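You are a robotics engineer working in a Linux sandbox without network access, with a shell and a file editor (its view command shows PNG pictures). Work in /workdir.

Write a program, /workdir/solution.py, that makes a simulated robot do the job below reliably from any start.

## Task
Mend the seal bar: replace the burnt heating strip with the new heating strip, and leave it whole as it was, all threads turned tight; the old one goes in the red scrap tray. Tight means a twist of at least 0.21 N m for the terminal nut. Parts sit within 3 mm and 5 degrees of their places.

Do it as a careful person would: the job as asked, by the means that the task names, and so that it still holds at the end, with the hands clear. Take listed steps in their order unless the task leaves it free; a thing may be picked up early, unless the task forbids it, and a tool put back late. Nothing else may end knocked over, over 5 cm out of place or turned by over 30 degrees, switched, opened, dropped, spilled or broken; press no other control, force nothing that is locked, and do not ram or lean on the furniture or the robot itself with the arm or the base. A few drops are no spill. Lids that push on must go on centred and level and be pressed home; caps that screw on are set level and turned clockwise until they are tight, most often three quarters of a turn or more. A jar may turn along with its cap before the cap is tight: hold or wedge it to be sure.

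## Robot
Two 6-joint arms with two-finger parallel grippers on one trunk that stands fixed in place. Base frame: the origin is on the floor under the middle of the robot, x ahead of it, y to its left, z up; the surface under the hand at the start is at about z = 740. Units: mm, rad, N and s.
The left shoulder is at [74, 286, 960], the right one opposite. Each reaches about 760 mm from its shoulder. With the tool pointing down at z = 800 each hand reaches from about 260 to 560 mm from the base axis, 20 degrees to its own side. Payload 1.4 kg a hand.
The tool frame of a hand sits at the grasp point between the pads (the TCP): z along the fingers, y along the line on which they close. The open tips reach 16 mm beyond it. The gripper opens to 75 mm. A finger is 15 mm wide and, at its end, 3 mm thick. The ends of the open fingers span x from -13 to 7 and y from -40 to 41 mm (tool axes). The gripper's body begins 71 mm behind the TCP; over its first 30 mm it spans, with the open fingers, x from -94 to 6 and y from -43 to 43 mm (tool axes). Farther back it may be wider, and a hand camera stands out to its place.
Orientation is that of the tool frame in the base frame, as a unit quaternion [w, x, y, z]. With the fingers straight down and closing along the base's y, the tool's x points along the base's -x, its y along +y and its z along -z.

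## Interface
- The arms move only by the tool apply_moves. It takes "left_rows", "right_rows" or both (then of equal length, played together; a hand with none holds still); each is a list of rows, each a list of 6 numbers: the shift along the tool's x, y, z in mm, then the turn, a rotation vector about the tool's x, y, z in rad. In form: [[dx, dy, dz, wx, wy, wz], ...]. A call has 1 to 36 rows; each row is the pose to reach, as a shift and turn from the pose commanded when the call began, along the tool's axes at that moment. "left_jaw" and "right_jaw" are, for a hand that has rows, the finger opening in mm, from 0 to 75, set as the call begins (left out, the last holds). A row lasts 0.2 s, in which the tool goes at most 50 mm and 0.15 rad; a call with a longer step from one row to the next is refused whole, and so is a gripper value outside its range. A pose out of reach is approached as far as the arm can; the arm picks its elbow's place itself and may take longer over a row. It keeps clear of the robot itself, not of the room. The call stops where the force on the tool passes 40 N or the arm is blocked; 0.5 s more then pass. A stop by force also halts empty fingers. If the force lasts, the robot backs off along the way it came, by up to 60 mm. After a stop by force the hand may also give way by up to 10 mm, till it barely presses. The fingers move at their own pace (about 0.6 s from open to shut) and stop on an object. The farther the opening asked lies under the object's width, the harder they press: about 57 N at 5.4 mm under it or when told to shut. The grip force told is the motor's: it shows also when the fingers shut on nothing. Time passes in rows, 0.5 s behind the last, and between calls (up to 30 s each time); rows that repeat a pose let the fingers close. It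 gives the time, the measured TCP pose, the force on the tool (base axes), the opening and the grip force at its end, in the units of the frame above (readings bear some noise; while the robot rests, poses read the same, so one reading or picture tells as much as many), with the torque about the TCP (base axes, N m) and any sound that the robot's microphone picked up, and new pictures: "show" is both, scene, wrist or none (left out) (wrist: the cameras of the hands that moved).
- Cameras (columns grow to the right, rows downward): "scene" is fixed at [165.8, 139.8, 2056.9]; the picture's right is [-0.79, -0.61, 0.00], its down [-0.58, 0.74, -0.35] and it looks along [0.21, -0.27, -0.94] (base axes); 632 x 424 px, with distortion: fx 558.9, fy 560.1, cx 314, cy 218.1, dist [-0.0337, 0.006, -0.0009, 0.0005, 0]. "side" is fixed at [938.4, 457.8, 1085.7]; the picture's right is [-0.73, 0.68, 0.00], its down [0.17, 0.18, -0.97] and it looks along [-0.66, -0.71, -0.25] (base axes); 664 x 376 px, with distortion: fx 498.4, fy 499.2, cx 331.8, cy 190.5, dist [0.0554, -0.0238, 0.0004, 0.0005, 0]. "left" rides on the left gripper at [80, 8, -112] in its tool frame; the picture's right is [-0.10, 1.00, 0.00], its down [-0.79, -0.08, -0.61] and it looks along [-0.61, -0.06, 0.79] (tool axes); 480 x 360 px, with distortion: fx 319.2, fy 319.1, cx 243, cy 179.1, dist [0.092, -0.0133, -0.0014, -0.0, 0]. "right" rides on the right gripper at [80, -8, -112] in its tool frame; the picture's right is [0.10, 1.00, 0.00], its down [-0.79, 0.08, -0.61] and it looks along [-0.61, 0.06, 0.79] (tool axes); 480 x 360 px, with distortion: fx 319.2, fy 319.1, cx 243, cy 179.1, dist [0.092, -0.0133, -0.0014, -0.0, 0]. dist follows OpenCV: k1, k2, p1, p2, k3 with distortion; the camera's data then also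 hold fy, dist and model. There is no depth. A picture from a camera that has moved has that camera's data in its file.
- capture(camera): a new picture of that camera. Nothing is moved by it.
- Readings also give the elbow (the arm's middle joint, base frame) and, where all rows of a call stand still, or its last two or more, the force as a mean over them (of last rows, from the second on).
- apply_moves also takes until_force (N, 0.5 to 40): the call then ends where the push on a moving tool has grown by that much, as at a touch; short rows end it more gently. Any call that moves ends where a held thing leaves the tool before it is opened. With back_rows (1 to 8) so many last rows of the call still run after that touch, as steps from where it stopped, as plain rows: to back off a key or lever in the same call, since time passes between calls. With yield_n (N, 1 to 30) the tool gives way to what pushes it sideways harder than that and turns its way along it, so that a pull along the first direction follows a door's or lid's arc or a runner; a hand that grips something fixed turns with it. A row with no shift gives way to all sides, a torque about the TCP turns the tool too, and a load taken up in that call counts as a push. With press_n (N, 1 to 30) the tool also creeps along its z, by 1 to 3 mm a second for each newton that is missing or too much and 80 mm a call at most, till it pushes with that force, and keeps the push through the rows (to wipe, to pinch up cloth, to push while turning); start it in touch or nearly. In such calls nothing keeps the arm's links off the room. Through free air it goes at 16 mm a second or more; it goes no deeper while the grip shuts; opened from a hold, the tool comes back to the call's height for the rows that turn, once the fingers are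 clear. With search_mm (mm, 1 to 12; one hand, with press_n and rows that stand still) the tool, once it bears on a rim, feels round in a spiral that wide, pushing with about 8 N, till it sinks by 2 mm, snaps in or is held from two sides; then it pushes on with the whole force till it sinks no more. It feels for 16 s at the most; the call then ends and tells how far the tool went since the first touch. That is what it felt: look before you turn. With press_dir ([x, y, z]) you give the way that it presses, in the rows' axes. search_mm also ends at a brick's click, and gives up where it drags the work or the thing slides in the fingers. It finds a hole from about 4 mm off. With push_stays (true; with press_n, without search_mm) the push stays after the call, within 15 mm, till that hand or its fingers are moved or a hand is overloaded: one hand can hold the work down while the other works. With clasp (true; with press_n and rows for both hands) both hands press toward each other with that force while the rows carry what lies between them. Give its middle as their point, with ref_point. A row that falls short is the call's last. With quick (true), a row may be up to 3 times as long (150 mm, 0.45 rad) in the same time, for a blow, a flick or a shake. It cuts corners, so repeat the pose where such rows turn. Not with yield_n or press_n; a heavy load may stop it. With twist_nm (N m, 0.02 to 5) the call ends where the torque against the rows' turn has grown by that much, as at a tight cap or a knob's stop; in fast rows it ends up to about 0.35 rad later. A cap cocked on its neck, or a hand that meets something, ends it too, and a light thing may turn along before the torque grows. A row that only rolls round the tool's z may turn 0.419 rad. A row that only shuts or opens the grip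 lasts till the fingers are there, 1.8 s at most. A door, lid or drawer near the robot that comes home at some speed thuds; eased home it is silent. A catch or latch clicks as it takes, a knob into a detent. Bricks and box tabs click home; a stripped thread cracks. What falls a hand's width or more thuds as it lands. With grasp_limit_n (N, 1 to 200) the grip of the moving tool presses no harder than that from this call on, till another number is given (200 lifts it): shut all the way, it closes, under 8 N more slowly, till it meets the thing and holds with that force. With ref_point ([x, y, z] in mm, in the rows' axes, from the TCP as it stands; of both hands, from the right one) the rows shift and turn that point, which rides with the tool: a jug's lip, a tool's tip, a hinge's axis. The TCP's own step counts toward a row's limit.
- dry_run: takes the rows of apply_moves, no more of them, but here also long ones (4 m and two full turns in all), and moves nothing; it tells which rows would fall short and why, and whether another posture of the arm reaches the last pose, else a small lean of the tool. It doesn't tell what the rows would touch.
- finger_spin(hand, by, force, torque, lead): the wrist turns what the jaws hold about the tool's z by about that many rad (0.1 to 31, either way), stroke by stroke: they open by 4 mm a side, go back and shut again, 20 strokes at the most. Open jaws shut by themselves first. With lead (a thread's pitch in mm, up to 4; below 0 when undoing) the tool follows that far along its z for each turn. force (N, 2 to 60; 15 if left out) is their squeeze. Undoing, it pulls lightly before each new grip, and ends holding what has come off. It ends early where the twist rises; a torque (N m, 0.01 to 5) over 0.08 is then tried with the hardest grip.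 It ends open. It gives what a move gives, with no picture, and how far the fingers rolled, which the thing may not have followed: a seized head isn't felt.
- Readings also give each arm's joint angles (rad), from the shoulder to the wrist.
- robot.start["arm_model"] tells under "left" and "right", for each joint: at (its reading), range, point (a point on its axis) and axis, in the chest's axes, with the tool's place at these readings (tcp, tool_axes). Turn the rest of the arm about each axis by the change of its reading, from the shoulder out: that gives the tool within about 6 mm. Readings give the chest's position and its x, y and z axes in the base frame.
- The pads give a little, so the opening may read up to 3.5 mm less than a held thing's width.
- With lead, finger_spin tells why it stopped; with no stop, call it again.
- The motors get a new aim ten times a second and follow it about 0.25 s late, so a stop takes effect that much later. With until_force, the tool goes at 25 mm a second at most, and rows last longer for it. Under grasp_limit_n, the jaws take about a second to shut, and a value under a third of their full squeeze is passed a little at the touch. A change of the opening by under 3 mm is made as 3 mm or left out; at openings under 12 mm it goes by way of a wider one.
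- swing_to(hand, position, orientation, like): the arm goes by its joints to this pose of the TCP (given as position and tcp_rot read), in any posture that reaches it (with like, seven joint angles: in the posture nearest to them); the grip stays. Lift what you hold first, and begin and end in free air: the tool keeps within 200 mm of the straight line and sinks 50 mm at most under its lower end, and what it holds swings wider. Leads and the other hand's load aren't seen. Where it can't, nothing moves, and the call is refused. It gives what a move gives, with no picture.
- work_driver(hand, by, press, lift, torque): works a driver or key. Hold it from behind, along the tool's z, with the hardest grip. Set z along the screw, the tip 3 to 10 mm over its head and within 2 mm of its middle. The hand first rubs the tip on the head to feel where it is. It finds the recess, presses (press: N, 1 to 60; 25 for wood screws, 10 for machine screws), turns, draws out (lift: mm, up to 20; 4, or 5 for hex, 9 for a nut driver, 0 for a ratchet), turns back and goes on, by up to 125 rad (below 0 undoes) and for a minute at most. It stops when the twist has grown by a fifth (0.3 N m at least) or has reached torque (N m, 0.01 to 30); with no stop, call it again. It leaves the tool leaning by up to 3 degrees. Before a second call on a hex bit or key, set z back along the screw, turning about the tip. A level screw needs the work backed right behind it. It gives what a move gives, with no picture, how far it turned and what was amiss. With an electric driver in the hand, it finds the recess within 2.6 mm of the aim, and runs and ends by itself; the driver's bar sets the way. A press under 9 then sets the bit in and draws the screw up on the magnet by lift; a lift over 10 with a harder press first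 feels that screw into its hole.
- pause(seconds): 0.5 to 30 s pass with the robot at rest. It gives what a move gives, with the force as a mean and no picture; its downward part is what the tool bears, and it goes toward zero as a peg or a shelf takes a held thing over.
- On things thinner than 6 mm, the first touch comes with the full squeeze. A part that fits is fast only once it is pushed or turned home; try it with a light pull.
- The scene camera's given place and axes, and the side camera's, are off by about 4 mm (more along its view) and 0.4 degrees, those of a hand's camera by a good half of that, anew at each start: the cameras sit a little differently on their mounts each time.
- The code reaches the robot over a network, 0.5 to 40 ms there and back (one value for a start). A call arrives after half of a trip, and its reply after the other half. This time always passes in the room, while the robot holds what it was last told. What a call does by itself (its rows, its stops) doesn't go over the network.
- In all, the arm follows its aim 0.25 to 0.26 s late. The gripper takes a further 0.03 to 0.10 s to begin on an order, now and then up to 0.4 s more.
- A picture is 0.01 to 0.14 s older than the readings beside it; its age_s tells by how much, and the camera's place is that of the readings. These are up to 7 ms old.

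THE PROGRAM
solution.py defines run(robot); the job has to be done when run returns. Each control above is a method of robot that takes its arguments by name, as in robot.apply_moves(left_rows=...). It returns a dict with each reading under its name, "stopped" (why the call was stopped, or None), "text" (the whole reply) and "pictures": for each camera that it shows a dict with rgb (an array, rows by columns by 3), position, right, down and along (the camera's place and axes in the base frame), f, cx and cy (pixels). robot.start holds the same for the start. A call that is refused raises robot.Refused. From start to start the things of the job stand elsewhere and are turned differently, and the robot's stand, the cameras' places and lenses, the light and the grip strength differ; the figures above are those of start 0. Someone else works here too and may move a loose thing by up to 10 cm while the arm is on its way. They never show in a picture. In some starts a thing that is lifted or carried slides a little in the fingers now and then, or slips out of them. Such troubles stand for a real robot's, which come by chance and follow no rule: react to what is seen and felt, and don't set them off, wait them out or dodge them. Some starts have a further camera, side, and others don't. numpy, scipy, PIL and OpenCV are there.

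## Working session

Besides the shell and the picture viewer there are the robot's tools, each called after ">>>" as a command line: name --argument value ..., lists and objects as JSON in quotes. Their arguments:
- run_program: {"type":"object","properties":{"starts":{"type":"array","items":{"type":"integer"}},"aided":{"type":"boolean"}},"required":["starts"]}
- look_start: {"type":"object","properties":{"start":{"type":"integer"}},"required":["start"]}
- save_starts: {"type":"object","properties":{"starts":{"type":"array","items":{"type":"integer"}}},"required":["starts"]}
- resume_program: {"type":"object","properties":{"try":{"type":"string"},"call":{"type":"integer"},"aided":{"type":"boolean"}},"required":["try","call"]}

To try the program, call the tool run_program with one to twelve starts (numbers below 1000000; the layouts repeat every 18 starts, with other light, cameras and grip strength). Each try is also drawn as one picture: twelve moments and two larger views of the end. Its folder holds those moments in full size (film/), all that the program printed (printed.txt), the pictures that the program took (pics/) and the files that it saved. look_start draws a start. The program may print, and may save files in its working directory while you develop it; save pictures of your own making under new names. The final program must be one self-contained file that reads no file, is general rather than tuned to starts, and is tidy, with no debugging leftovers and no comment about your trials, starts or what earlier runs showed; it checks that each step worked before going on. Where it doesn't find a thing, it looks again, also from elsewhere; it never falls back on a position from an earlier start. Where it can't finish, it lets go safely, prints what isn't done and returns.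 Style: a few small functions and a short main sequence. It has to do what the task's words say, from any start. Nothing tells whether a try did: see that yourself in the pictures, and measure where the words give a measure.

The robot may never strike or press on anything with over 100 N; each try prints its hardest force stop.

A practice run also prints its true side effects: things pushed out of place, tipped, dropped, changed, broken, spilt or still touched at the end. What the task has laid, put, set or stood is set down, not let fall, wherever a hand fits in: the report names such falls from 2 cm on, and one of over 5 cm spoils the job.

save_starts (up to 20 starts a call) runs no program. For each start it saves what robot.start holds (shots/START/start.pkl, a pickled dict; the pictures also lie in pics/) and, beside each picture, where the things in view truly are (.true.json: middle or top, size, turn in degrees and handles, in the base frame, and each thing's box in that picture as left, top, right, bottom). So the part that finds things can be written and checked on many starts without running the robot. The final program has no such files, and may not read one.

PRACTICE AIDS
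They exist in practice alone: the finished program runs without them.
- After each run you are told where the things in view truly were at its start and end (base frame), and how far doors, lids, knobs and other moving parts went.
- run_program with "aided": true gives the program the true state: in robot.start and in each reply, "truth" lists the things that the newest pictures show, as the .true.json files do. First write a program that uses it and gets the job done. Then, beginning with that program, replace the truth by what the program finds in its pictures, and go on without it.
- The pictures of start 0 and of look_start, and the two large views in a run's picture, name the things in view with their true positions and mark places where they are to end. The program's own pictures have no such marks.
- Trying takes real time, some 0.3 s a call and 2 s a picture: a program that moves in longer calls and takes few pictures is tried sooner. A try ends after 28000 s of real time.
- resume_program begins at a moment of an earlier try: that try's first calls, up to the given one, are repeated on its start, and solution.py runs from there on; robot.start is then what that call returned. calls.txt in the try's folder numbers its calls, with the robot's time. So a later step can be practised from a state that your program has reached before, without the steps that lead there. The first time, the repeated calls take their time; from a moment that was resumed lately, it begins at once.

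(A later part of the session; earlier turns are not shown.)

```bash
cd /workdir && ls . dev runs && wc -l dev/*.py solution.py && cat dev/vis.py
```

```text
.:
dev
pics
runs
shots
solution.py
start0
view

dev:
__pycache__
core.py
geo.json
geo.py
grid.py
job.py
kin.py
lib.py
mont.py
summ.py
t1.py
t10.py
t11.py
t12.py
t13.py
t14.py
t2.py
t3.py
t4.py
t5.py
t6.py
t7.py
t8.py
t9.py
vis.py
zoom.py

runs:
002_start4
003_start4
004_start4
005_start4
005_start7
006_start4
007_start4
008_start4
009_start1
009_start15
009_start6
010_start1
010_start15
010_start6
011_start4
012_start4
  230 dev/core.py
   65 dev/geo.py
   12 dev/grid.py
   59 dev/job.py
   48 dev/kin.py
   40 dev/lib.py
   14 dev/mont.py
   11 dev/summ.py
   19 dev/t1.py
   25 dev/t10.py
   12 dev/t11.py
   19 dev/t12.py
   14 dev/t13.py
   22 dev/t14.py
   15 dev/t2.py
   17 dev/t3.py
   31 dev/t4.py
   24 dev/t5.py
   31 dev/t6.py
   35 dev/t7.py
   13 dev/t8.py
   22 dev/t9.py
  207 dev/vis.py
    8 dev/zoom.py
   27 solution.py
 1020 total
import cv2
import numpy as np
from scipy.spatial import ConvexHull
from scipy.spatial.transform import Rotation

def pose(p=(0, 0, 0), turn=(0, 0, 0)):
    T = np.eye(4)
    T[:3, :3] = turn if np.shape(turn) == (3, 3) else Rotation.from_rotvec(turn).as_matrix()
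    T[:3, 3] = p
    return T
def flat(x, y, z=0.0, yaw=0.0): return pose((x, y, z), (0, 0, yaw))
def inv(T): return pose(-T[:3, :3].T @ T[:3, 3], T[:3, :3].T)
def twist(T): return np.r_[T[:3, 3], Rotation.from_matrix(T[:3, :3]).as_rotvec()]
def untwist(v): return pose(v[:3], v[3:])
def carry(T, points): return np.asarray(points, float) @ T[:3, :3].T + T[:3, 3]
def unit(v): return v / (np.linalg.norm(v, axis=-1, keepdims=True) + 1e-12)

GREEN, STEEL, BRASS, BLACK = (105, 135, 115), (150, 150, 150), (140, 105, 25), (35, 36, 38)
TAN, MICA, BROWN, RED, HOLE = (145, 105, 62), (170, 155, 120), (60, 35, 27), (130, 35, 35), (45, 35, 15)

class Solid:
    def __init__(self, corners, colour, spacing=3.0):
        hull = ConvexHull(corners)
        self.corners, self.colour = hull.points[hull.vertices], np.log(np.add(colour, 20.0))
        self.planes = np.unique(hull.equations.round(6), axis=0)
        rows = []; self.all = hull.points; self.ab = []
        for i, j, k in ((i, j, k) for i, near in enumerate(hull.neighbors) for k, j in enumerate(near) if i < j):
            n1, n2 = hull.equations[i, :3], hull.equations[j, :3]
            if spacing and n1 @ n2 < 0.9999:
                a, b = hull.points[np.delete(hull.simplices[i], k)]
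                count = int(np.linalg.norm(b - a) / spacing) + 1
                self.ab += [(*np.delete(hull.simplices[i], k), (s + 0.5) / count) for s in range(count)]
                rows += [np.r_[a + (b - a) * (s + 0.5) / count, (b - a) / count, n1, n2] for s in range(count)]
        self.edges = np.reshape(rows, (-1, 4, 3))

def box(x, y, z, colour, spacing=3.0):
    return Solid([(a, b, c) for a in x for b in y for c in z], colour, spacing)
def disc(x, radius, z, colour, y=0.0):
    turns = np.linspace(0, 2 * np.pi, 32 if radius > 6 else 16, endpoint=False)
    r = radius * (1.003 if radius > 6 else 1.013)
    return Solid([(x + r * np.cos(a), y + r * np.sin(a), c) for a in turns for c in z], colour, 2.0 if radius < 6 else 3.0)

class Part:
    def __init__(self, name, solids, place=None):
        self.name, self.solids, self.place = name, solids, place

class View:
    def __init__(self, pic, place=None):
        self.pic, self.rgb = pic, pic["rgb"].astype(np.float32)
        axes = Rotation.from_matrix(np.column_stack([pic["right"], pic["down"], pic["along"]])).as_matrix()
        self.place = pose(pic["position"], axes) if place is None else place
        self.f, self.slopes = pic["f"], {}
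    def pixels(self, xy):
        k1, k2, p1, p2, k3 = self.pic.get("dist", np.zeros(5))
        x, y = xy[..., 0], xy[..., 1]
        r2 = np.minimum(x * x + y * y, 1.5)
        k = 1 + r2 * (k1 + r2 * (k2 + r2 * k3))
        u = x * k + 2 * p1 * x * y + p2 * (r2 + 2 * x * x)
        v = y * k + 2 * p2 * x * y + p1 * (r2 + 2 * y * y)
        return np.stack([self.f * u + self.pic["cx"], self.pic.get("fy", self.f) * v + self.pic["cy"]], -1)
    def project(self, points):
        c = carry(inv(self.place), points)
        return self.pixels(c[..., :2] / np.maximum(c[..., 2:], 1.0))
    def inside(self, px, margin=3):
        return ((px > margin) & (px < np.array(self.rgb.shape[1::-1]) - 1 - margin)).all(-1)
    def on_level(self, px, z):
        pic = self.pic
        K = np.array([[self.f, 0, pic["cx"]], [0, pic.get("fy", self.f), pic["cy"]], [0, 0, 1]])
        xy = cv2.undistortPoints(np.reshape(px, (-1, 1, 2)).astype(float), K, np.array(pic.get("dist", np.zeros(5)), float))[:, 0]
        rays = np.c_[xy, np.ones(len(xy))] @ self.place[:3, :3].T
        return self.place[:3, 3] + rays * ((z - self.place[2, 3]) / rays[:, 2:])
    def slope(self, blur):
        if blur not in self.slopes:
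            smooth = cv2.GaussianBlur(self.rgb, (0, 0), blur)
            level = cv2.GaussianBlur(self.rgb, (0, 0), 3 + 1.5 * blur) + 0.18 * self.rgb.mean()
            gain = 2.5 * np.hypot(blur, 1.0) / 8
            self.slopes[blur] = [cv2.Sobel(smooth, cv2.CV_32F, *d) * gain / level for d in ((1, 0), (0, 1))]
        return self.slopes[blur]

def cast(view, parts, xy):
    rays = np.c_[xy, np.ones(len(xy))]
    depth, colour, normal = np.full(len(xy), 1e5), np.tile(np.log(np.add(GREEN, 20.0)), (len(xy), 1)), np.zeros((len(xy), 3))
    for part in parts:
        T = inv(view.place) @ part.place
        for solid in part.solids:
            c = carry(T, solid.corners)
            hit = np.arange(len(xy))
            if c[:, 2].min() > 1:
                span = c[:, :2] / c[:, 2:]
                hit = np.flatnonzero(((xy >= span.min(0)) & (xy <= span.max(0))).all(1))
            if not len(hit):
                continue
            n = solid.planes[:, :3] @ T[:3, :3].T
            rate = rays[hit] @ n.T + 1e-12
            t = (n @ T[:3, 3] - solid.planes[:, 3]) / rate
            entries = np.where(rate < 0, t, -np.inf)
            enter = entries.max(1)
            good = (enter < np.where(rate > 0, t, np.inf).min(1)) & (enter > 0) & (enter < depth[hit])
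            hit = hit[good]
            depth[hit], colour[hit], normal[hit] = enter[good], solid.colour, n[entries.argmax(1)[good]]
    return depth, colour, normal

class Outline:
    def __init__(self, view, movers, others):
        rows, ids = [], []
        for part in movers:
            T = inv(view.place) @ part.place
            for k, solid in enumerate(part.solids):
                e = solid.edges @ T[:3, :3].T
                e[:, 0] += T[:3, 3]
                rows.append(e); ids += [(part.name, k, i) for i in range(len(e))]
        e = np.concatenate(rows)
        front1, front2 = (e[:, 0] * e[:, 2]).sum(1) < 0, (e[:, 0] * e[:, 3]).sum(1) < 0
        sharp = (e[:, 2] * e[:, 3]).sum(1) < 0.85
        keep = np.where(sharp, front1 | front2, front1 != front2) & (e[:, 0, 2] > 30)
        keep[keep] = view.inside(view.pixels(e[keep, 0, :2] / e[keep, 0, 2:]))
        idx = np.flatnonzero(keep)
        P, along = e[keep, 0], e[keep, 1]
        xy = P[:, :2] / P[:, 2:]
        step = (along[:, :2] - xy * along[:, 2:]) / P[:, 2:]
        n = unit(step[:, ::-1] * [1, -1])
        d, c, m = cast(view, movers + others, np.concatenate([xy, xy - n * 1.5 / view.f, xy + n * 1.5 / view.f]))
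        (d, _, _), (_, c1, c2), (_, m1, m2) = np.split(d, 3), np.split(c, 3), np.split(m, 3)
        change = c2 - c1
        grey = change.mean(1, keepdims=True)
        crease = np.abs(change).max(1) < 0.01
        keep = (d > P[:, 2] - 0.3) & (~crease | ((m1 * m2).sum(1) < 0.7))
        seek = unit(np.where(crease[:, None], 1.0, change - 0.8 * grey))
        full = np.where(crease, 0.35, 0.6 * (seek * change).sum(1))
        self.view, self.P, self.n, self.crease = view, P[keep], n[keep], crease[keep]
        self.seek = (seek / np.maximum(full, 0.05)[:, None])[keep].astype(np.float32)
        self.weight = (np.minimum(np.linalg.norm(step, axis=1) * view.f, 5) / 5 * np.where(crease, 0.4, 1))[keep]
        self.ids = [ids[i] for i in idx[keep]]
    def match(self, xy, blur, pick=slice(None)):
        px = self.view.pixels(xy).astype(np.float32)
        gx, gy = (cv2.remap(g, px, None, cv2.INTER_LINEAR) for g in self.view.slope(blur))
        n, seek = self.n[pick].astype(np.float32), self.seek[pick]
        r = np.einsum("hnc,nc->hn", gx, seek * n[:, :1]) + np.einsum("hnc,nc->hn", gy, seek * n[:, 1:])
        return np.where(self.crease[pick], np.abs(r), r)
    def motion(self, frame):
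        F = inv(self.view.place) @ frame
        axes, arm = F[:3, :3].T, self.P - F[:3, 3]
        d = np.stack([np.broadcast_to(a, arm.shape) for a in axes] + [np.cross(a, arm) for a in axes])
        xy = self.P[:, :2] / self.P[:, 2:]
        return xy, (d[..., :2] - xy * d[..., 2:]) / self.P[:, 2:]
    def measure(self, reach, sigma):
        xy = self.P[:, :2] / self.P[:, 2:]
        s = np.arange(-reach, reach + 0.1, 0.5)
        r = self.match(xy + s[:, None, None] * self.n / self.view.f, 0.7)
        peak = (r[1:-1] >= r[:-2]) & (r[1:-1] > r[2:])
        worth = np.where(peak, np.tanh(r[1:-1]), 0) * np.exp(-0.5 * (s[1:-1, None] / sigma) ** 2)
        k, i = worth.argmax(0) + 1, np.arange(len(xy))
        a, b, c = r[k - 1, i], r[k, i], r[k + 1, i]
        offset = s[k] + 0.25 * np.clip((a - c) / np.minimum(a - 2 * b + c, -1e-6), -1, 1)
        return offset, np.where(worth.max(0) > 0, np.clip(1.5 * np.tanh(b) - 0.3, 0, 1), 0)

def leeway(*sigma):
    return np.diag(np.square(np.multiply(sigma, [1, 1, 1, *[np.pi / 180] * 3]))) + 1e-12 * np.eye(6)

def rough_fit(outline, frame, root, tries):
    rng = np.random.default_rng(0)
    pick = rng.permutation(len(outline.P))[:250]
    xy, J = outline.motion(frame)
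    xy, J, weight = xy[pick], np.tensordot(root.T, J[:, pick], 1), outline.weight[pick]
    across = (J * outline.n[pick]).sum(2) * outline.view.f
    stiffness = across @ across.T / len(pick)
    guesses = np.r_[np.zeros((1, 6)), rng.normal(size=(tries, 6)) * 1.2]
    for blur, scatter in ((3, 5), (3, 3), (3, 2), (1.5, 1.5), (1.5, 1), (1.5, 0.7), (0.7, 0.5), (0.7, 0)):
        r = outline.match(xy + np.tensordot(guesses, J, 1), blur, pick)
        score = np.tanh(np.maximum(r, -0.2)) @ weight / weight.sum() - 0.004 * (guesses ** 2).sum(1)
        best = guesses[np.argsort(-score)[:30]]
        if scatter:
            spread = np.linalg.cholesky(np.linalg.inv(stiffness / scatter ** 2 * 4 + np.eye(6) * 5 / scatter))
            guesses = np.r_[best, np.repeat(best, 15, 0) + rng.normal(size=(450, 6)) @ spread.T]
    return root @ best[0]

def fit(view, movers, others, frame, doubt, tries=600):
    "Returns the motion (base frame) that lays the movers' outline on the picture, the share found and the information."
    x, share, info, prior = np.zeros(6), 0.0, np.zeros((6, 6)), np.linalg.inv(doubt)
    for reach in ([0, 0] if tries else []) + [4, 3, 2.5, 2.5]:
        moved = frame @ untwist(x) @ inv(frame)
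        outline = Outline(view, [Part(p.name, p.solids, moved @ p.place) for p in movers], others)
        if len(outline.P) < 12:
            return np.eye(4), 0.0, np.zeros((6, 6))
        here = frame @ pose(x[:3])
        if not reach:
            x += rough_fit(outline, here, np.linalg.cholesky(doubt) * (0.4 if x.any() else 1), tries)
            continue
        offset, found = outline.measure(reach, reach / 1.5)
        J = (outline.motion(here)[1] * outline.n).sum(2).T * view.f
        step = np.zeros(6)
        for _ in range(6):
            w = outline.weight * found / (1 + ((offset - J @ step) / (reach / 4)) ** 2)
            info = J.T @ (J * w[:, None])
            step = np.linalg.solve(info + prior, J.T @ (w * offset) - prior @ x)
        x += step
        share = (outline.weight * found * (np.abs(offset - J @ step) < 1.2)).sum() / outline.weight.sum()
    return frame @ untwist(x) @ inv(frame), share, info

def overlay(view, movers, others=(), k=2, gain=0.7):
    o = Outline(view, list(movers), list(others))
    im = cv2.resize((255 * (view.rgb[..., ::-1] / 255) ** gain).astype(np.uint8), None, fx=k, fy=k, interpolation=cv2.INTER_CUBIC)
    if len(o.P):
        off, found = o.measure(2.5, 2)
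        for p, d, f in zip(view.pixels(o.P[:, :2] / o.P[:, 2:]), off, found):
            cv2.circle(im, tuple(np.round(((p + .5) * k - .5) * 8).astype(int)), 8, (255, 0, 0) if f > .4 and abs(d) < 1 else (0, 0, 255), -1, cv2.LINE_AA, 3)
    return im
```

```bash
cd /workdir && cat dev/core.py
```

```text
import pickle, time
from geo import *
np.set_printoptions(suppress=True, linewidth=200)
S = shapes(G)
deg = np.radians
JOINTS = [0, 1, 3, 4, 5, 6]
PLAY = 0.003

def spin(axis, angle):
    K = np.array([[0, -axis[2], axis[1]], [axis[2], 0, -axis[0]], [-axis[1], axis[0], 0]])
    return np.eye(3) + np.sin(angle) * K + (1 - np.cos(angle)) * K @ K
def gap(A, B): return np.r_[A[:3, 3] - B[:3, 3], Rotation.from_matrix(A[:3, :3] @ B[:3, :3].T).as_rotvec()]
def nudge(T, v): return pose(T[:3, 3] + v[:3], untwist(v)[:3, :3] @ T[:3, :3])
def hand(p, heading, lean=0.0):
    return pose(p, (0, 0, heading)) @ pose(turn=(0, np.pi - lean, 0))
def yaw_of(T): return np.arctan2(T[1, 0], T[0, 0])
def up(T, dz): return pose((0, 0, dz)) @ T

class Logged:
    def __init__(s, robot):
        s.robot, s.start, s.Refused, s.log, s.n = robot, robot.start, robot.Refused, [dict(call='start', r=robot.start)], 0
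    def __getattr__(s, name):
        if name.startswith('__'): raise AttributeError(name)
        def f(**kw):
            r = getattr(s.robot, name)(**kw); s.n += 1
            s.log.append(dict(call=name, kw=kw, r=r, n=s.n)); return r
        return f
    def save(s): pickle.dump(s.log, open('log.pkl', 'wb'))
    def __reduce__(s): return (type(None), ())
    def check(s, *state):
        pickle.dump(state, open(f'ck_{s.n}.pkl', 'wb')); print('checkpoint', s.n)
    def restore(s, run, n):
        s.n = n
        state = pickle.load(open(f'/workdir/runs/{run}/ck_{n}.pkl', 'rb'))
        for x in state:
            x.robot = s
            for a in getattr(x,'arms',()): a.robot = s
            for p in getattr(x,'parts',()): p.solids = S[p.name]
        return state
    def truths(s, *names):
        r = [l['r'] for l in s.log if 'truth' in l['r'] and l['r'].get('pictures')][-1]
        return [(t['name'][:9], *brief(t)) for t in r['truth'] if any(n in t['name'] for n in names)]

class Arm:
    def __init__(self, robot, side):
        self.robot, self.side = robot, side
        model = robot.start["arm_model"][side]
        chest = pose(robot.start["chest position"], Rotation.from_matrix(np.transpose(robot.start["chest axes"])).as_matrix())
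        self.rest, self.limits = np.array(model["at"])[JOINTS], np.array(model["range"])[JOINTS]
        self.axes = unit(np.array(model["axis"])[JOINTS] @ chest[:3, :3].T)
        self.points = carry(chest, np.array(model["point"])[JOINTS])
        self.tool = chest @ pose(model["tcp"], Rotation.from_matrix(np.transpose(model["tool_axes"])).as_matrix())
        self.sightings, self.weights = [], np.zeros(0)
        self.link, self.bias = robot.start[f'{side}_joint angles'][0], np.zeros(6)
        self.read(robot.start)
        self.aim = self.q.copy()
        self.mount = inv(self.reading) @ View(robot.start["pictures"][side]).place
    def chain(self, q):
        T, axes, points = np.eye(4), [], []
        for axis, point, angle in zip(self.axes, self.points, q - self.rest):
            axes.append(T[:3, :3] @ axis)
            points.append(T[:3, :3] @ point + T[:3, 3])
            R = spin(axis, angle)
            T = T @ pose(point - R @ point, R)
        T = T @ self.tool
        return T, np.r_[np.cross(axes, T[:3, 3] - np.array(points)).T, np.transpose(axes)]
    def solve(self, goal, q):
        scale = np.array([1, 1, 1, 200, 200, 200.0])
        for _ in range(40):
            T, J = self.chain(q)
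            miss, J = gap(goal, T) * scale, J * scale[:, None]
            if np.linalg.norm(miss) < 0.02:
                break
            step = np.linalg.solve(J.T @ J + 9 * np.eye(6), J.T @ miss)
            q = np.clip(q + step * min(1, 0.4 / np.abs(step).max()), *self.limits.T)
        return q, np.linalg.norm(miss)
    def read(self, reply):
        self.reply = reply
        get = lambda name: np.array(reply[f"{self.side}_{name}"], float)
        self.reading = pose(get("position"), Rotation.from_quat(np.roll(get("tcp_rot"), -1)).as_matrix())
        self.q = self.solve(self.reading, get("joint angles")[JOINTS])[0]
        self.link = self.q[0] = np.clip(self.link, self.q[0] - PLAY, self.q[0] + PLAY)
        self.reading = self.chain(self.q)[0]
        self.force, self.moment, self.opening = get("ft_force"), get("moment"), float(get("opening"))
        self.grip = float(get("grasp_force"))
    def _state(self, q, age):
        T, J = self.chain(q)
        stand = np.eye(6)
        stand[:3, 3:] = np.cross(np.eye(3), T[:3, 3] - [400, 0, 780]).T
        return q, age, J, stand
    @staticmethod
    def _kinship(a, b):
        apart = np.sum((a[0] - b[0]) ** 2)
        joints = deg([1, 1, 1, 2, 2.5, 3]) ** 2 + deg([0.15, 0.3, 0.3, 0.4, 0.4, 0.4]) ** 2 * np.exp(-apart / 1.0)
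        joints += deg([0.1, 0.08, 0.08, 0.15, 0.25, 0.25]) ** 2 * np.exp(-apart / 0.1) * 0.7 ** abs(a[1] - b[1])
        return (a[2] * joints) @ b[2].T + a[3] @ leeway(8, 8, 4, 0.1, 0.1, 1) @ b[3].T
    def error(self, q):
        here = self._state(q, len(self.sightings) - 0.5)
        if not self.sightings:
            return np.zeros(6), self._kinship(here, here)
        k = np.hstack([self._kinship(here, s[0]) for s in self.sightings])
        return k @ self.weights, self._kinship(here, here) - k @ self.inverse @ k.T
    def learn(self, true, noise):
        self.sightings.append((self._state(self.q, len(self.sightings)), gap(true, self.reading), noise))
        K = np.block([[self._kinship(a[0], b[0]) + (a[2] if a is b else 0) for b in self.sightings] for a in self.sightings])
        self.inverse = np.linalg.inv(K)
        self.weights = self.inverse @ np.concatenate([s[1] for s in self.sightings])
    def where(self): return nudge(self.reading, self.error(self.q)[0])
    def joints_for(self, goal, q):
        q, miss = self.solve(goal, q)
        for _ in range(2):
            q, miss = self.solve(nudge(goal, -self.error(q)[0]), q)
        if miss > 1: raise RuntimeError(f"out of reach {goal[:3,3]} {miss} {q}")
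        return q
    def split(self, a, b):
        v = gap(self.chain(a)[0], self.chain(b)[0])
        if np.linalg.norm(v[:3]) < 48 and np.linalg.norm(v[3:]) < 0.148:
            return [b]
        return self.split(a, (a + b) / 2) + self.split((a + b) / 2, b)
    def send(self, path, jaw=None, **options):
        steps = []
        for q in path:
            steps += self.split(steps[-1] if steps else self.aim, q)
        if jaw is not None:
            options[f"{self.side}_jaw"] = float(jaw)
        for first in range(0, len(steps), 36):
            start, batch = inv(self.chain(self.aim)[0]), steps[first:first + 36]
            options[f"{self.side}_rows"] = [twist(start @ self.chain(q)[0]).round(7).tolist() for q in batch]
            for q in batch:
                self.link = np.clip(self.link, q[0] - 2 * PLAY, q[0] + 2 * PLAY)
            self.read(self.robot.apply_moves(**options))
            self.aim = self.q.copy() if self.reply["stopped"] else batch[-1]
            if self.reply["stopped"] or 'reach' in self.reply['text']:
                print('STOPPED', self.reply['stopped'], [k for k in self.reply if 'reach' in k])
                break
        return self.reply
    def swung(self, T):
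        "The bearing of a pose from the shoulder, and the pose swung back to bearing zero."
        angle = bearing(self, T[:3, 3])
        return angle, flat(0, 0, 0, -angle) @ flat(*-self.points[0]) @ T
    def track(self, goals, pace, turn):
        T, q, path = self.where(), self.q, []
        for goal in goals:
            (a, start), (b, end), v = self.swung(T), self.swung(goal), gap(goal, T)
            count = int(max(np.linalg.norm(v[:3]) / pace, np.linalg.norm(v[3:]) / turn)) + 1
            for k in np.arange(1, count + 1) / count:
                q = self.joints_for(flat(*self.points[0], a + (b - a) * k) @ nudge(start, gap(end, start) * k), q)
                path.append(q)
            T = goal
    def slack(self):
        reach = np.linalg.norm(self.reading[:2, 3] - self.points[0, :2])
        return np.array([6.5, 3 + 0.025 * reach, 7, 5, 5.7, 5.3]) * 1e-3
    def led(self, path):
        "Adds to each joint the lead that its friction asks for."
        slack = self.slack()
        lead, last, out = np.clip(self.aim - self.bias - self.q, -slack, slack), self.q, []
        for q in path:
            lead = np.clip(lead + (q - last) / 0.0015 * slack, -slack, slack)
            out.append(q + lead + self.bias); last = q
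        return out
    def move(self, *goals, pace=35.0, turn=0.13, wait=False, **options):
        path = self.track(goals, pace, turn)
        self.send([self.aim] * wait + self.led(path), **options)
        return path[-1]
    def goto(self, *goals, within=None, talk=False, **options):
        for k in range(4):
            before = self.q
            target = self.move(*goals, **options)
            self.bias += 0.2 * np.clip(target - self.q, -0.006, 0.006) * (np.abs(self.q - before) > 0.004)
            miss, goals = gap(self.where(), goals[-1]), goals[-1:]
            if talk: print('   goto', miss[:3].round(1), np.degrees(miss[3:]).round(1), 'bias', (self.bias * 1e3).round(1))
            if within is None or np.linalg.norm(miss[:3] / within) < 1:
                break
    def body(self, T=None):
        return fingers(S, self.where() if T is None else T, self.opening)
    def picture(self):
        return View(self.robot.capture(camera=self.side)["pictures"][self.side], self.where() @ self.mount)
    def find_fingers(self, view):
        T = self.where()
        parts = self.body(T)
        moved, share, _ = fit(view, parts[:2], parts[2:], pose(view.place[:3, 3], T[:3, :3]), leeway(2.5, 2.5, 2.5, 0.2, 0.2, 0.2))
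        print('fingers', twist(inv(T) @ moved @ T).round(2), round(share, 2))
        self.mount = inv(moved @ T) @ view.place
        view.place = T @ self.mount
    def sight(self, view, part, others, doubt, tries=600):
        "Fits a standing part to the picture, and shares the misfit between the part's place and the arm's error."
        T = self.where()
        lever = np.eye(6)
        lever[:3, 3:] = np.cross(np.eye(3), T[:3, 3] - part.place[:3, 3]).T
        theirs = lever @ doubt @ lever.T
        mine = 2 * self.error(self.q)[1] + leeway(0.4, 0.4, 0.4, 0.15, 0.15, 0.15)
        moved, share, info = fit(view, [part], others + self.body(), pose(T[:3, 3]), mine + theirs, tries)
        d = gap(moved @ part.place, part.place);e=gap(inv(moved)@T,T)
        if share > 0.45:
            noise = np.linalg.inv(info + np.linalg.inv(leeway(50, 50, 50, 10, 10, 10))) + leeway(0.15, 0.15, 0.15, 0.05, 0.05, 0.05)
            self.learn(inv(moved) @ T, noise + theirs)
            view.place = self.where() @ self.mount
            if doubt.max() > 1e-6:
                new = self.where() @ inv(T) @ moved @ part.place
                d=gap(new,part.place)
                part.place = flat(*new[:2, 3], part.place[2, 3], yaw_of(new))
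        print(f'   {part.name:6s} {share:.2f} surprise', e[:3].round(1), np.degrees(e[3:]).round(1), *(('moved', d[:3].round(1), np.degrees(d[3:]).round(1)) if doubt.max()>1e-6 else ()))
        return share
    def tell(self, tag, goal=None):
        w = self.where(); m = gap(w, goal) if goal is not None else np.r_[w[:3, 3], 0, 0, 0]
        print(f"{tag:10s} n={self.robot.n} t={self.reply['t']:.0f}", m[:3].round(1), np.degrees(m[3:]).round(1), 'F', self.force, 'M', self.moment, 'jaw', self.opening, self.grip)

def truth(r, name, near=None):
    T = [t for t in r['truth'] if t['name'] == name]
    if near is not None: T.sort(key=lambda t: np.linalg.norm(np.array(t['centre'][:2]) - near[:2]))
    return T[0] if T else None
def brief(t): return t and (t.get('centre'), t.get('yaw'), t.get('tilt'))
def extra(r): return {k: v for k, v in r.items() if k not in ('text', 'truth', 'pictures', 'chest position', 'chest axes') and not k.startswith(('left_', 'right_')) and 'joints allow' not in k}

def pinch(p, heading, lean):
    return hand(p, heading, lean) @ pose((1.2 - 6.1 * lean, 0, -14.7))
def bearing(A, p): return np.arctan2(*(np.asarray(p)[:2] - A.points[0, :2])[::-1])
def headings(A, p, lean, most=1.3):
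    "The range of headings at which the arm can pinch p with this lean."
    mid = bearing(A, p)
    def fine(h, q):
        q, miss = A.solve(pinch(p, h, lean), q)
        return q, miss < 0.1 and q[2] > 0.6 and (np.abs(q - A.limits.mean(1)) < np.ptp(A.limits, axis=1) / 2 - 0.12).all()
    q, ok = fine(mid, np.array([mid, 0.3, 1.5, 1.2 - lean, 1.57, 0]))
    half = 0
    while ok and half < most:
        q, ok = fine(mid + half + 0.05, q)
        half += 0.05 * ok
    return mid, half
```

```bash
cd /workdir && cat dev/geo.py dev/geo.json dev/job.py solution.py
```

```text
from vis import *
import json,os
G=dict(fx=1.5,fz=15.5,fb0=-10.,ft0=2.5,fz1=-8.,fb1=-31.,ft1=7.,fb2=-64.,ft2=21.,fi0=0.,fi1=0.,
 px=189.,py=33.,pz=4.,bx=175.,by=16.,bz=26.,kz=17.,kx0=161.,kx1=177.5,kx2=184.,ky0=18.5,ky1=24.5,ky2=2.5,
 sx=100.,sy=26.,sr=4.5,sz=5.5,post_r=10.,post_z=36.,stud_r=3.,stud_z=65.,pad_y=8.,pad_x=148.,pad_z=36.,
 cx=144.,cy=11.,cz0=-8.,cz1=8.,
 lx0=-12.,lx1=12.,lx2=27.,ly=13.,lz1=3.,lz=14.,lh=3.7,
 nr=14.,nz0=4.,nz=16.,nhub=8.,nh=3.6,
 tx=150.,ty=7.,tz=4.,er=11.,ez0=2.,ez1=4.,eh=4.,
 rx0=102.,rx1=118.,ry=50.,rz=14.,rmy=20.,rmz=4.,ax=190.,ay=42.5,az=25.)
if os.path.exists('/workdir/dev/geo.json'): G.update(json.load(open('/workdir/dev/geo.json')))
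def finger(g,s):
    sec=[(g['fz'],g['fb0'],g['ft0'],g['fi0']),(g['fz1'],g['fb1'],g['ft1'],g['fi1']),(-45,g['fb2'],g['ft2'],g['fi1'])]
    ring=lambda z,b,t,i:[(x,s*y,z) for x in(g['fx'],b) for y in(i,t)]
    return [Solid(ring(*sec[0])+ring(*sec[1]),BLACK,1.5),Solid(ring(*sec[1])+ring(*sec[2]),BLACK,0),
            Solid(ring(*sec[2])+[(x,s*y,z) for x in(6,-94) for y,z in((-2,-70),(30,-70),(26,-55))],BLACK,0)]
def shapes(g):
    S={}
    S['f+']=finger(g,1);S['f-']=finger(g,-1)
    S['body']=[box((-94,6),(-70,70),(-100,-56),BLACK,0)]
    pm=(1,-1)
    S['jig']=[box((-g['px'],g['px']),(-g['py'],g['py']),(0,g['pz']),STEEL,5)]
    for a in pm:
        for b in pm:
            S['jig']+=[box((a*g['kx0'],a*g['kx1']),(b*g['ky0'],b*g['ky1']),(g['pz'],g['kz']),STEEL),box((a*g['kx1'],a*g['kx2']),(b*g['ky2'],b*g['ky1']),(g['pz'],g['kz']),STEEL)]
    S['bar']=[box((-g['bx'],g['bx']),(-g['by'],g['by']),(4,g['bz']),STEEL,4),box((-g['pad_x'],g['pad_x']),(-g['pad_y'],g['pad_y']),(g['bz'],g['pad_z']),BROWN,4)]
    for a in pm: S['bar']+=[disc(a*158,g['post_r'],(g['bz'],g['post_z']),BROWN),disc(a*158,g['stud_r'],(g['post_z'],g['stud_z']),STEEL)]
    S['cover']=[box((-g['cx'],g['cx']),(-g['cy'],g['cy']),(0,16),TAN,4)]
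    S['clamp']=[box((g['lx0'],g['lx1']),(-g['ly'],g['ly']),(0,g['lz']),BLACK,2),box((g['lx1'],g['lx2']),(-g['ly'],g['ly']),(g['lz1'],g['lz']),BLACK,2)]
    S['nut']=[disc(0,g['nr'],(g['nz0'],g['nz']),BRASS),disc(0,g['nhub'],(0,g['nz0']),BRASS),disc(0,g['nh'],(g['nz']-.05,g['nz']+.02),HOLE)]
    S['strip']=[box((-g['tx'],g['tx']),(-g['ty'],g['ty']),(0,g['tz']),MICA,4)]
    for a in pm: S['strip']+=[disc(a*158,g['er'],(g['ez0'],g['ez1']-.03),BRASS),disc(a*158,g['eh'],(g['ez1']-.05,g['ez1']),(70,80,70))]
    S['rest']=[box((-g['rx0'],g['rx0']),(-g['rmy'],g['rmy']),(0,g['rmz']),STEEL,5)]+[box((a*g['rx0'],a*g['rx1']),(-g['ry'],g['ry']),(0,g['rz']),STEEL) for a in pm]
    S['tray']=[box((-g['ax'],g['ax']),(-g['ay'],g['ay']),(0,g['az']),RED,6)]
    return S
def fingers(S,T,o):
    return [Part('f+',S['f+'],T@pose((0,o/2,0))),Part('f-',S['f-'],T@pose((0,-o/2,0))),Part('body',S['body'],T)]
def assembly(S,B):
    return [Part('jig',S['jig'],B),Part('bar',S['bar'],B),Part('cover',S['cover'],B@flat(0,0,27)),Part('strip',S['strip'],B@flat(0,0,36))]+\
       [Part('clamp',S['clamp'],B@flat(a*158,0,40,np.pi*(a>0))) for a in(1,-1)]+[Part('nut',S['nut'],B@flat(a*158,0,54)) for a in(1,-1)]
def adjust(groups,free,g=G,prior=2.0,show=True):
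    "groups: (view,movers,others,frame,sigma) at their fitted poses"
    S=shapes(g);dS={}
    for k in free:
        g2=dict(g);g2[k]+=0.01;S2=shapes(g2)
        dS[k]={n:[(b.all-a.all)/0.01 for a,b in zip(S[n],S2[n])] for n in S}
    H=np.eye(len(free))/prior**2;b=np.zeros(len(free));sq=[]
    for view,movers,others,frame,sigma,x0 in groups:
        uniq=[Part(i,p.solids,p.place) for i,p in enumerate(movers)]
        o=Outline(view,uniq,others)
        if len(o.P)<12: continue
        off,found=o.measure(3,2.5);w=o.weight*found/(1+(off/1.2)**2);sq+=list(off[found>.5])
        xy,M=o.motion(frame);Jp=(M*o.n).sum(2).T*view.f
        Jg=np.zeros((len(off),len(free)))
        for i,(pi,k,e) in enumerate(o.ids):
            p=movers[pi];a,bb,t=p.solids[k].ab[e];R=(inv(view.place)@p.place)[:3,:3]
            d=np.array([dS[f][p.name][k][a]*(1-t)+dS[f][p.name][k][bb]*t for f in free])@R.T
            Jg[i]=((d[:,:2]-xy[i]*d[:,2:])/o.P[i,2])@o.n[i]*view.f
        sg=np.maximum(np.array(sigma,float)*[1,1,1,*[np.pi/180]*3],1e-6)
        A=Jp.T@(Jp*w[:,None])+np.diag(sg**-2.);C=Jg.T@(Jp*w[:,None])
        H+=Jg.T@(Jg*w[:,None])-C@np.linalg.solve(A,C.T);b+=Jg.T@(w*off)-C@np.linalg.solve(A,Jp.T@(w*off)-x0/sg**2)
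    d=np.linalg.solve(H,b);sd=np.sqrt(np.diag(np.linalg.inv(H)))
    for k,x in zip(free,d): g[k]+=float(x)
    if show: print('mad %.2f'%np.median(np.abs(sq)),' '.join('%s=%.1f(%.1f)'%(k,g[k],s) for k,s in zip(free,sd)))
def store(): json.dump(G,open('/workdir/dev/geo.json','w'))
{"fx": 4.6091157311366535, "fz": 14.655924477721044, "fb0": -7.029711073433672, "ft0": 2.6732149150498032, "fz1": -8.0, "fb1": -26.369116670643116, "ft1": 6.697293374036757, "fb2": -64.0, "ft2": 21.0, "fi0": 0.0, "fi1": 0.28885945257539203, "px": 189.69092155487382, "py": 33.72524669727515, "pz": 4.0, "bx": 175.0, "by": 16.0, "bz": 26, "kz": 18.50492737524497, "kx0": 161.46042907706516, "kx1": 178.70380805020176, "kx2": 184.15782168119085, "ky0": 19.37143597747993, "ky1": 25.000721444904563, "ky2": 2.5913296357827966, "sx": 100.0, "sy": 26.0, "sr": 4.5, "sz": 5.5, "post_r": 10, "post_z": 36.0, "stud_r": 3.0, "stud_z": 65.0, "pad_y": 8.0, "pad_x": 148.0, "pad_z": 36.0, "cx": 144.0, "cy": 11.0, "cz0": -8.0, "cz1": 8.0, "lx0": -13, "lx1": 13, "lx2": 26, "ly": 13.0, "lz1": 3.5, "lz": 14.0, "lh": 3.7, "nr": 14.0, "nz0": 5, "nz": 16.0, "nhub": 7, "nh": 3.361773874405612, "tx": 150.0, "ty": 7, "tz": 4.0, "er": 11.0, "ez0": 1, "ez1": 3, "eh": 3.6, "rx0": 102, "rx1": 118.0, "ry": 50.0, "rz": 14.0, "rmy": 15, "rmz": 2, "ax": 190.0, "ay": 42.5, "az": 25.0}from core import *
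FIXED=leeway(0,0,0,0,0,0)
def loose(mm,degrees): return leeway(mm,mm,0.1,0,0,degrees)
class Job:
    def __init__(s,robot,B):
        s.robot=robot;s.arms=[Arm(robot,'left'),Arm(robot,'right')];s.B=B
        s.parts=assembly(S,B)
        s.jig,s.bar,s.cover,s.old=s.parts[:4];s.clamps=s.parts[4:6];s.nuts=s.parts[6:8]
        for n,k in (('new heating strip','strip'),('strip rest','rest'),('red scrap tray','tray')):
            t=truth(robot.start,n);s.parts.append(Part(k,S[k],flat(*t['centre'][:2],754 if k=='strip' else 740,deg(t['yaw']))))
        s.new,s.rest,s.tray=s.parts[8:]
        s.load=None
    def but(s,*p): return [x for x in s.parts if x not in p]
    def look(s,A,*targets):
        if s.load: s.load.place=A.where()@s.grip
        view=A.picture();print('look',s.robot.n)
        if not A.sightings: A.find_fingers(view)
        for part,doubt in ((s.jig,FIXED),(s.bar,loose(.5,.15)))+targets:
            share=A.sight(view,part,s.but(part),doubt,600 if A.sightings else 3000)
            if s.load: s.load.place=A.where()@s.grip
        if s.load:
            T=A.where()@pose((0,0,12))
            m,share,_=fit(view,[s.load],s.but(s.load)+A.body(),T,leeway(1.5,.5,1.5,1,2,.5))
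            d=twist(inv(T)@m@T)
            print('   in hand',round(share,2),d[:3].round(1),np.degrees(d[3:]).round(1),'tilt',np.degrees((m@s.load.place)[:2,2]).round(1))
            if share>.4: s.load.place=m@s.load.place;s.grip=inv(A.where())@s.load.place
        cv2.imwrite(f'ov_{s.robot.n:03d}.png', overlay(view, s.parts, A.body(), 2))
        return share
    def take(s,A,part,grip,width,lift,doubt=loose(2,3)):
        for h in (60,18):
            A.goto(up(part.place@grip,h),jaw=width+16);s.look(A,(part,doubt))
        A.goto(part.place@grip,pace=6);A.tell('at',part.place@grip)
        A.send([A.aim],jaw=0);A.tell('shut',part.place@grip)
        T=A.where();g=inv(T)@part.place;v=gap(T,part.place@grip)
        s.load,s.grip=part,inv(grip)@pose(-part.place[:3,:3].T@(v[:3]-T[:3,1]*(v[:3]@T[:3,1])))
        A.move(up(T,lift),pace=8);A.tell('lifted',up(T,lift));s.look(A)
    def put(s,A,place,over=18,push=4):
        at=lambda h:up(place,h)@inv(s.grip)
        z=max(s.load.place[2,3],740+78)-place[2,3]
        A.goto(up(A.where(),z+place[2,3]-s.load.place[2,3]),at(z),at(over));s.look(A)
        A.move(at(-push),pace=4);A.tell('down',at(0))
        A.aim=A.aim;A.send([A.q+A.bias+(A.aim-A.bias-A.q)*.3],jaw=A.opening+12)
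        part,s.load=s.load,None;part.place=place
        A.move(up(A.where(),40),pace=15);s.look(A,(part,loose(2,3)))
        A.move(up(A.where(),max(0,850-A.where()[2,3])))
    def unscrew(s,A,nut,lean):
        P=nut.place[:3,3]+[0,0,6.5]
        mid,half=headings(A,P,lean,1.19)
        for h,z in ((mid,80),(mid+half,35),(mid-half,35),(mid-half,18)):
            A.goto(pinch(P+[0,0,z],h,lean),jaw=42);s.look(A)
        P=nut.place[:3,3]+[0,0,6.5]
        A.goto(pinch(P,mid-half,lean),pace=6);z=0
        while True:
            A.move(*[pinch(P+[0,0,z+.4*(i+1)/18],mid-half+half*2*(i+1)/18,lean) for i in range(18)],turn=.14,jaw=0,wait=True)
            z+=2*half/6.283
            if z>6.1: break
            A.move(*[pinch(P+[0,0,z+min(5,i*2.5,(18-i)*1.5)],mid+half-half*2*i/18,lean) for i in range(19)],turn=.14,jaw=40,wait=True)
        T=A.where();s.load,s.grip=nut,inv(T)@flat(*nut.place[:2,3],800)
        A.move(up(T,20),pace=8);A.tell('lifted',up(T,20));s.look(A)
import sys,os,time
sys.path.insert(0,'/workdir/dev')
from job import *
def run(robot):
    robot=Logged(robot)
    try:
        J=Job(robot,flat(368.4,-135.1,740,deg(-135)));L,A=J.arms
        L.send([L.solve(hand([60,520,980],1.57),np.array([1.57,0,2,1,1.57,0]))[0]])
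        for nut,lean,spot in ((J.nuts[1],30,(545,60)),(J.nuts[0],0,(300,-390))):
            J.unscrew(A,nut,deg(lean))
            h=np.arctan2(-A.where()[1,0],-A.where()[0,0])
            J.put(A,flat(*spot,740,yaw_of(nut.place)+bearing(A,spot)-h))
            print(robot.truths('nut','clamp'))
        robot.check(J)
        for clamp,lean,turn,spot in ((J.clamps[1],20,np.pi,(480,80)),(J.clamps[0],0,0,(360,-360))):
            J.take(A,clamp,pinch((2,0,4),turn,deg(lean)),26,38,loose(1,10))
            J.put(A,flat(*spot,740,yaw_of(clamp.place)))
            print(robot.truths('nut','clamp'))
        robot.check(J)
        J.take(A,J.cover,pinch((0,0,5),np.pi,0),22,50,loose(1.5,.3))
        J.put(A,J.rest.place@flat(0,20,14))
        print(robot.truths('cover','strip'))
        robot.check(J)
        for p,h,l in (((0,0,110),45,0),((-140,0,80),45,20),((-140,-10,80),-40,20),((150,-10,60),110,0),((40,0,60),120,0)):
            A.goto(pinch(carry(J.B,p),deg(h),deg(l)),jaw=60);J.look(A)
    finally:
        robot.save()
```

```bash
cd /workdir && cat runs/012_start4/printed.txt && ls runs/012_start4 runs/012_start4/pics | head -60 && tail -5 runs/012_start4/calls.txt
```

```text
look 3
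fingers [-2.55  0.94  1.2   0.   -0.    0.  ] 0.58
   jig    0.00 surprise [0. 0. 0.] [0. 0. 0.]
   bar    0.00 surprise [0. 0. 0.] [0. 0. 0.] moved [0. 0. 0.] [0. 0. 0.]
look 5
fingers [-0.07  0.03  0.12  0.    0.    0.  ] 0.49
   jig    0.66 surprise [-2.8 -8.8  2.6] [-0.3  1.4 -3.7]
   bar    0.83 surprise [ 0.6 -0.5  0.2] [0.4 0.1 0.4] moved [-0.7  0.7 -0.1] [-0.3 -0.1 -0.3]
look 7
   jig    0.90 surprise [-0.8  5.4 -4.4] [ 1.8 -0.4 -0.5]
   bar    0.70 surprise [-2.  -0.4  0.3] [ 0.4 -1.2 -1.3] moved [ 0.7 -0.8  0.4] [-0.1  0.4  0.3]
look 9
   jig    0.88 surprise [-0.9  2.1  0.8] [-0.2  0.2  0.3]
   bar    0.65 surprise [-0.3  0.2  0.6] [ 0.1 -0.2 -0.2] moved [ 0.4 -0.6 -0.1] [-0.1  0.1  0.1]
lifted     n=42 t=162 [-0.9 -0.6 -2.7] [-0.2  0.3  0.2] F [ 0.   0.6 -2.2] M [ 0.01 -0.02 -0.04] jaw 26.4 50.0
look 43
   jig    0.85 surprise [ 0.3 -1.7  0.2] [-0.   0.2 -0.2]
   bar    0.56 surprise [ 0.  -1.3  1.1] [0.1 0.2 0.2] moved [-0.2  1.  -0.6] [-0.2 -0.2 -0.2]
   in hand 0.58 [0.4 0.1 0.8] [ 0.1  0.  -0. ] tilt [0.3 0.4]
look 45
   jig    0.00 surprise [0. 0. 0.] [-0.  0. -0.]
   bar    0.42 surprise [ 2.  -2.2  3.8] [ 0.1 -0.1  0.1] moved [-2.4  2.4 -3.1] [-0.1  0.1 -0.1]
   in hand 0.8 [-0.3  0.1  0.7] [ 0.   0.5 -0. ] tilt [1.  1.1]
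down       n=46 t=167 [2.3 0.1 1.3] [-0.1 -0.4  0. ] F [-1.1 -1.2  1.3] M [-0.07  0.    0.  ] jaw 26.4 50.0
look 49
   jig    0.00 surprise [0. 0. 0.] [-0. -0.  0.]
   bar    0.00 surprise [0. 0. 0.] [-0. -0.  0.] moved [0. 0. 0.] [0. 0. 0.]
   nut    0.66 surprise [-2.6 -0.6 -1.8] [-0.1  0.3  0.1] moved [ 0.8  0.3 -0.1] [-0.   0.1 -0. ]
Traceback (most recent call last):
  File "solution.py", line 12, in run
    J.put(A,flat(*spot,740,yaw_of(nut.place)+bearing(A,spot)-h))
    ~~~~~^^^^^^^^^^^^^^^^^^^^^^^^^^^^^^^^^^^^^^^^^^^^^^^^^^^^^^^
  File "/workdir/dev/job.py", line 45, in put
    A.move(up(A.where(),max(0,850-A.where()[2,3])))
    ~~~~~~^^^^^^^^^^^^^^^^^^^^^^^^^^^^^^^^^^^^^^^^^
  File "/workdir/dev/core.py", line 163, in move
    path = self.track(goals, pace, turn)
  File "/workdir/dev/core.py", line 147, in track
    q = self.joints_for(flat(*self.points[0], a + (b - a) * k) @ nudge(start, gap(end, start) * k), q)
  File "/workdir/dev/core.py", line 113, in joints_for
    if miss > 1: raise RuntimeError(f"out of reach {goal[:3,3]} {miss} {q}")
                 ^^^^^^^^^^^^^^^^^^^^^^^^^^^^^^^^^^^^^^^^^^^^^^^^^^^^^^^^^^^
RuntimeError: out of reach [541.83580088  57.25917914 850.        ] 2.9367286241836794 [ 0.64238519  1.36397344  0.17858577  1.07585501  1.56544142 -0.08667515]
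runs/012_start4:
calls.txt
film
film.png
log.pkl
ov_003.png
ov_005.png
ov_007.png
ov_009.png
ov_043.png
ov_045.png
ov_049.png
pics
printed.txt
solution.py

runs/012_start4/pics:
000_left.json
000_left.png
000_right.json
000_right.png
000_scene.json
000_scene.png
000_side.json
000_side.png
004_right.json
004_right.png
006_right.json
006_right.png
009_right.json
009_right.png
011_right.json
011_right.png
061_right.json
061_right.png
063_right.json
063_right.png
068_right.json
068_right.png
45 164.9 s capture
46 166.6 s apply_moves
47 167.8 s apply_moves
48 169.0 s apply_moves
49 169.0 s capture
```

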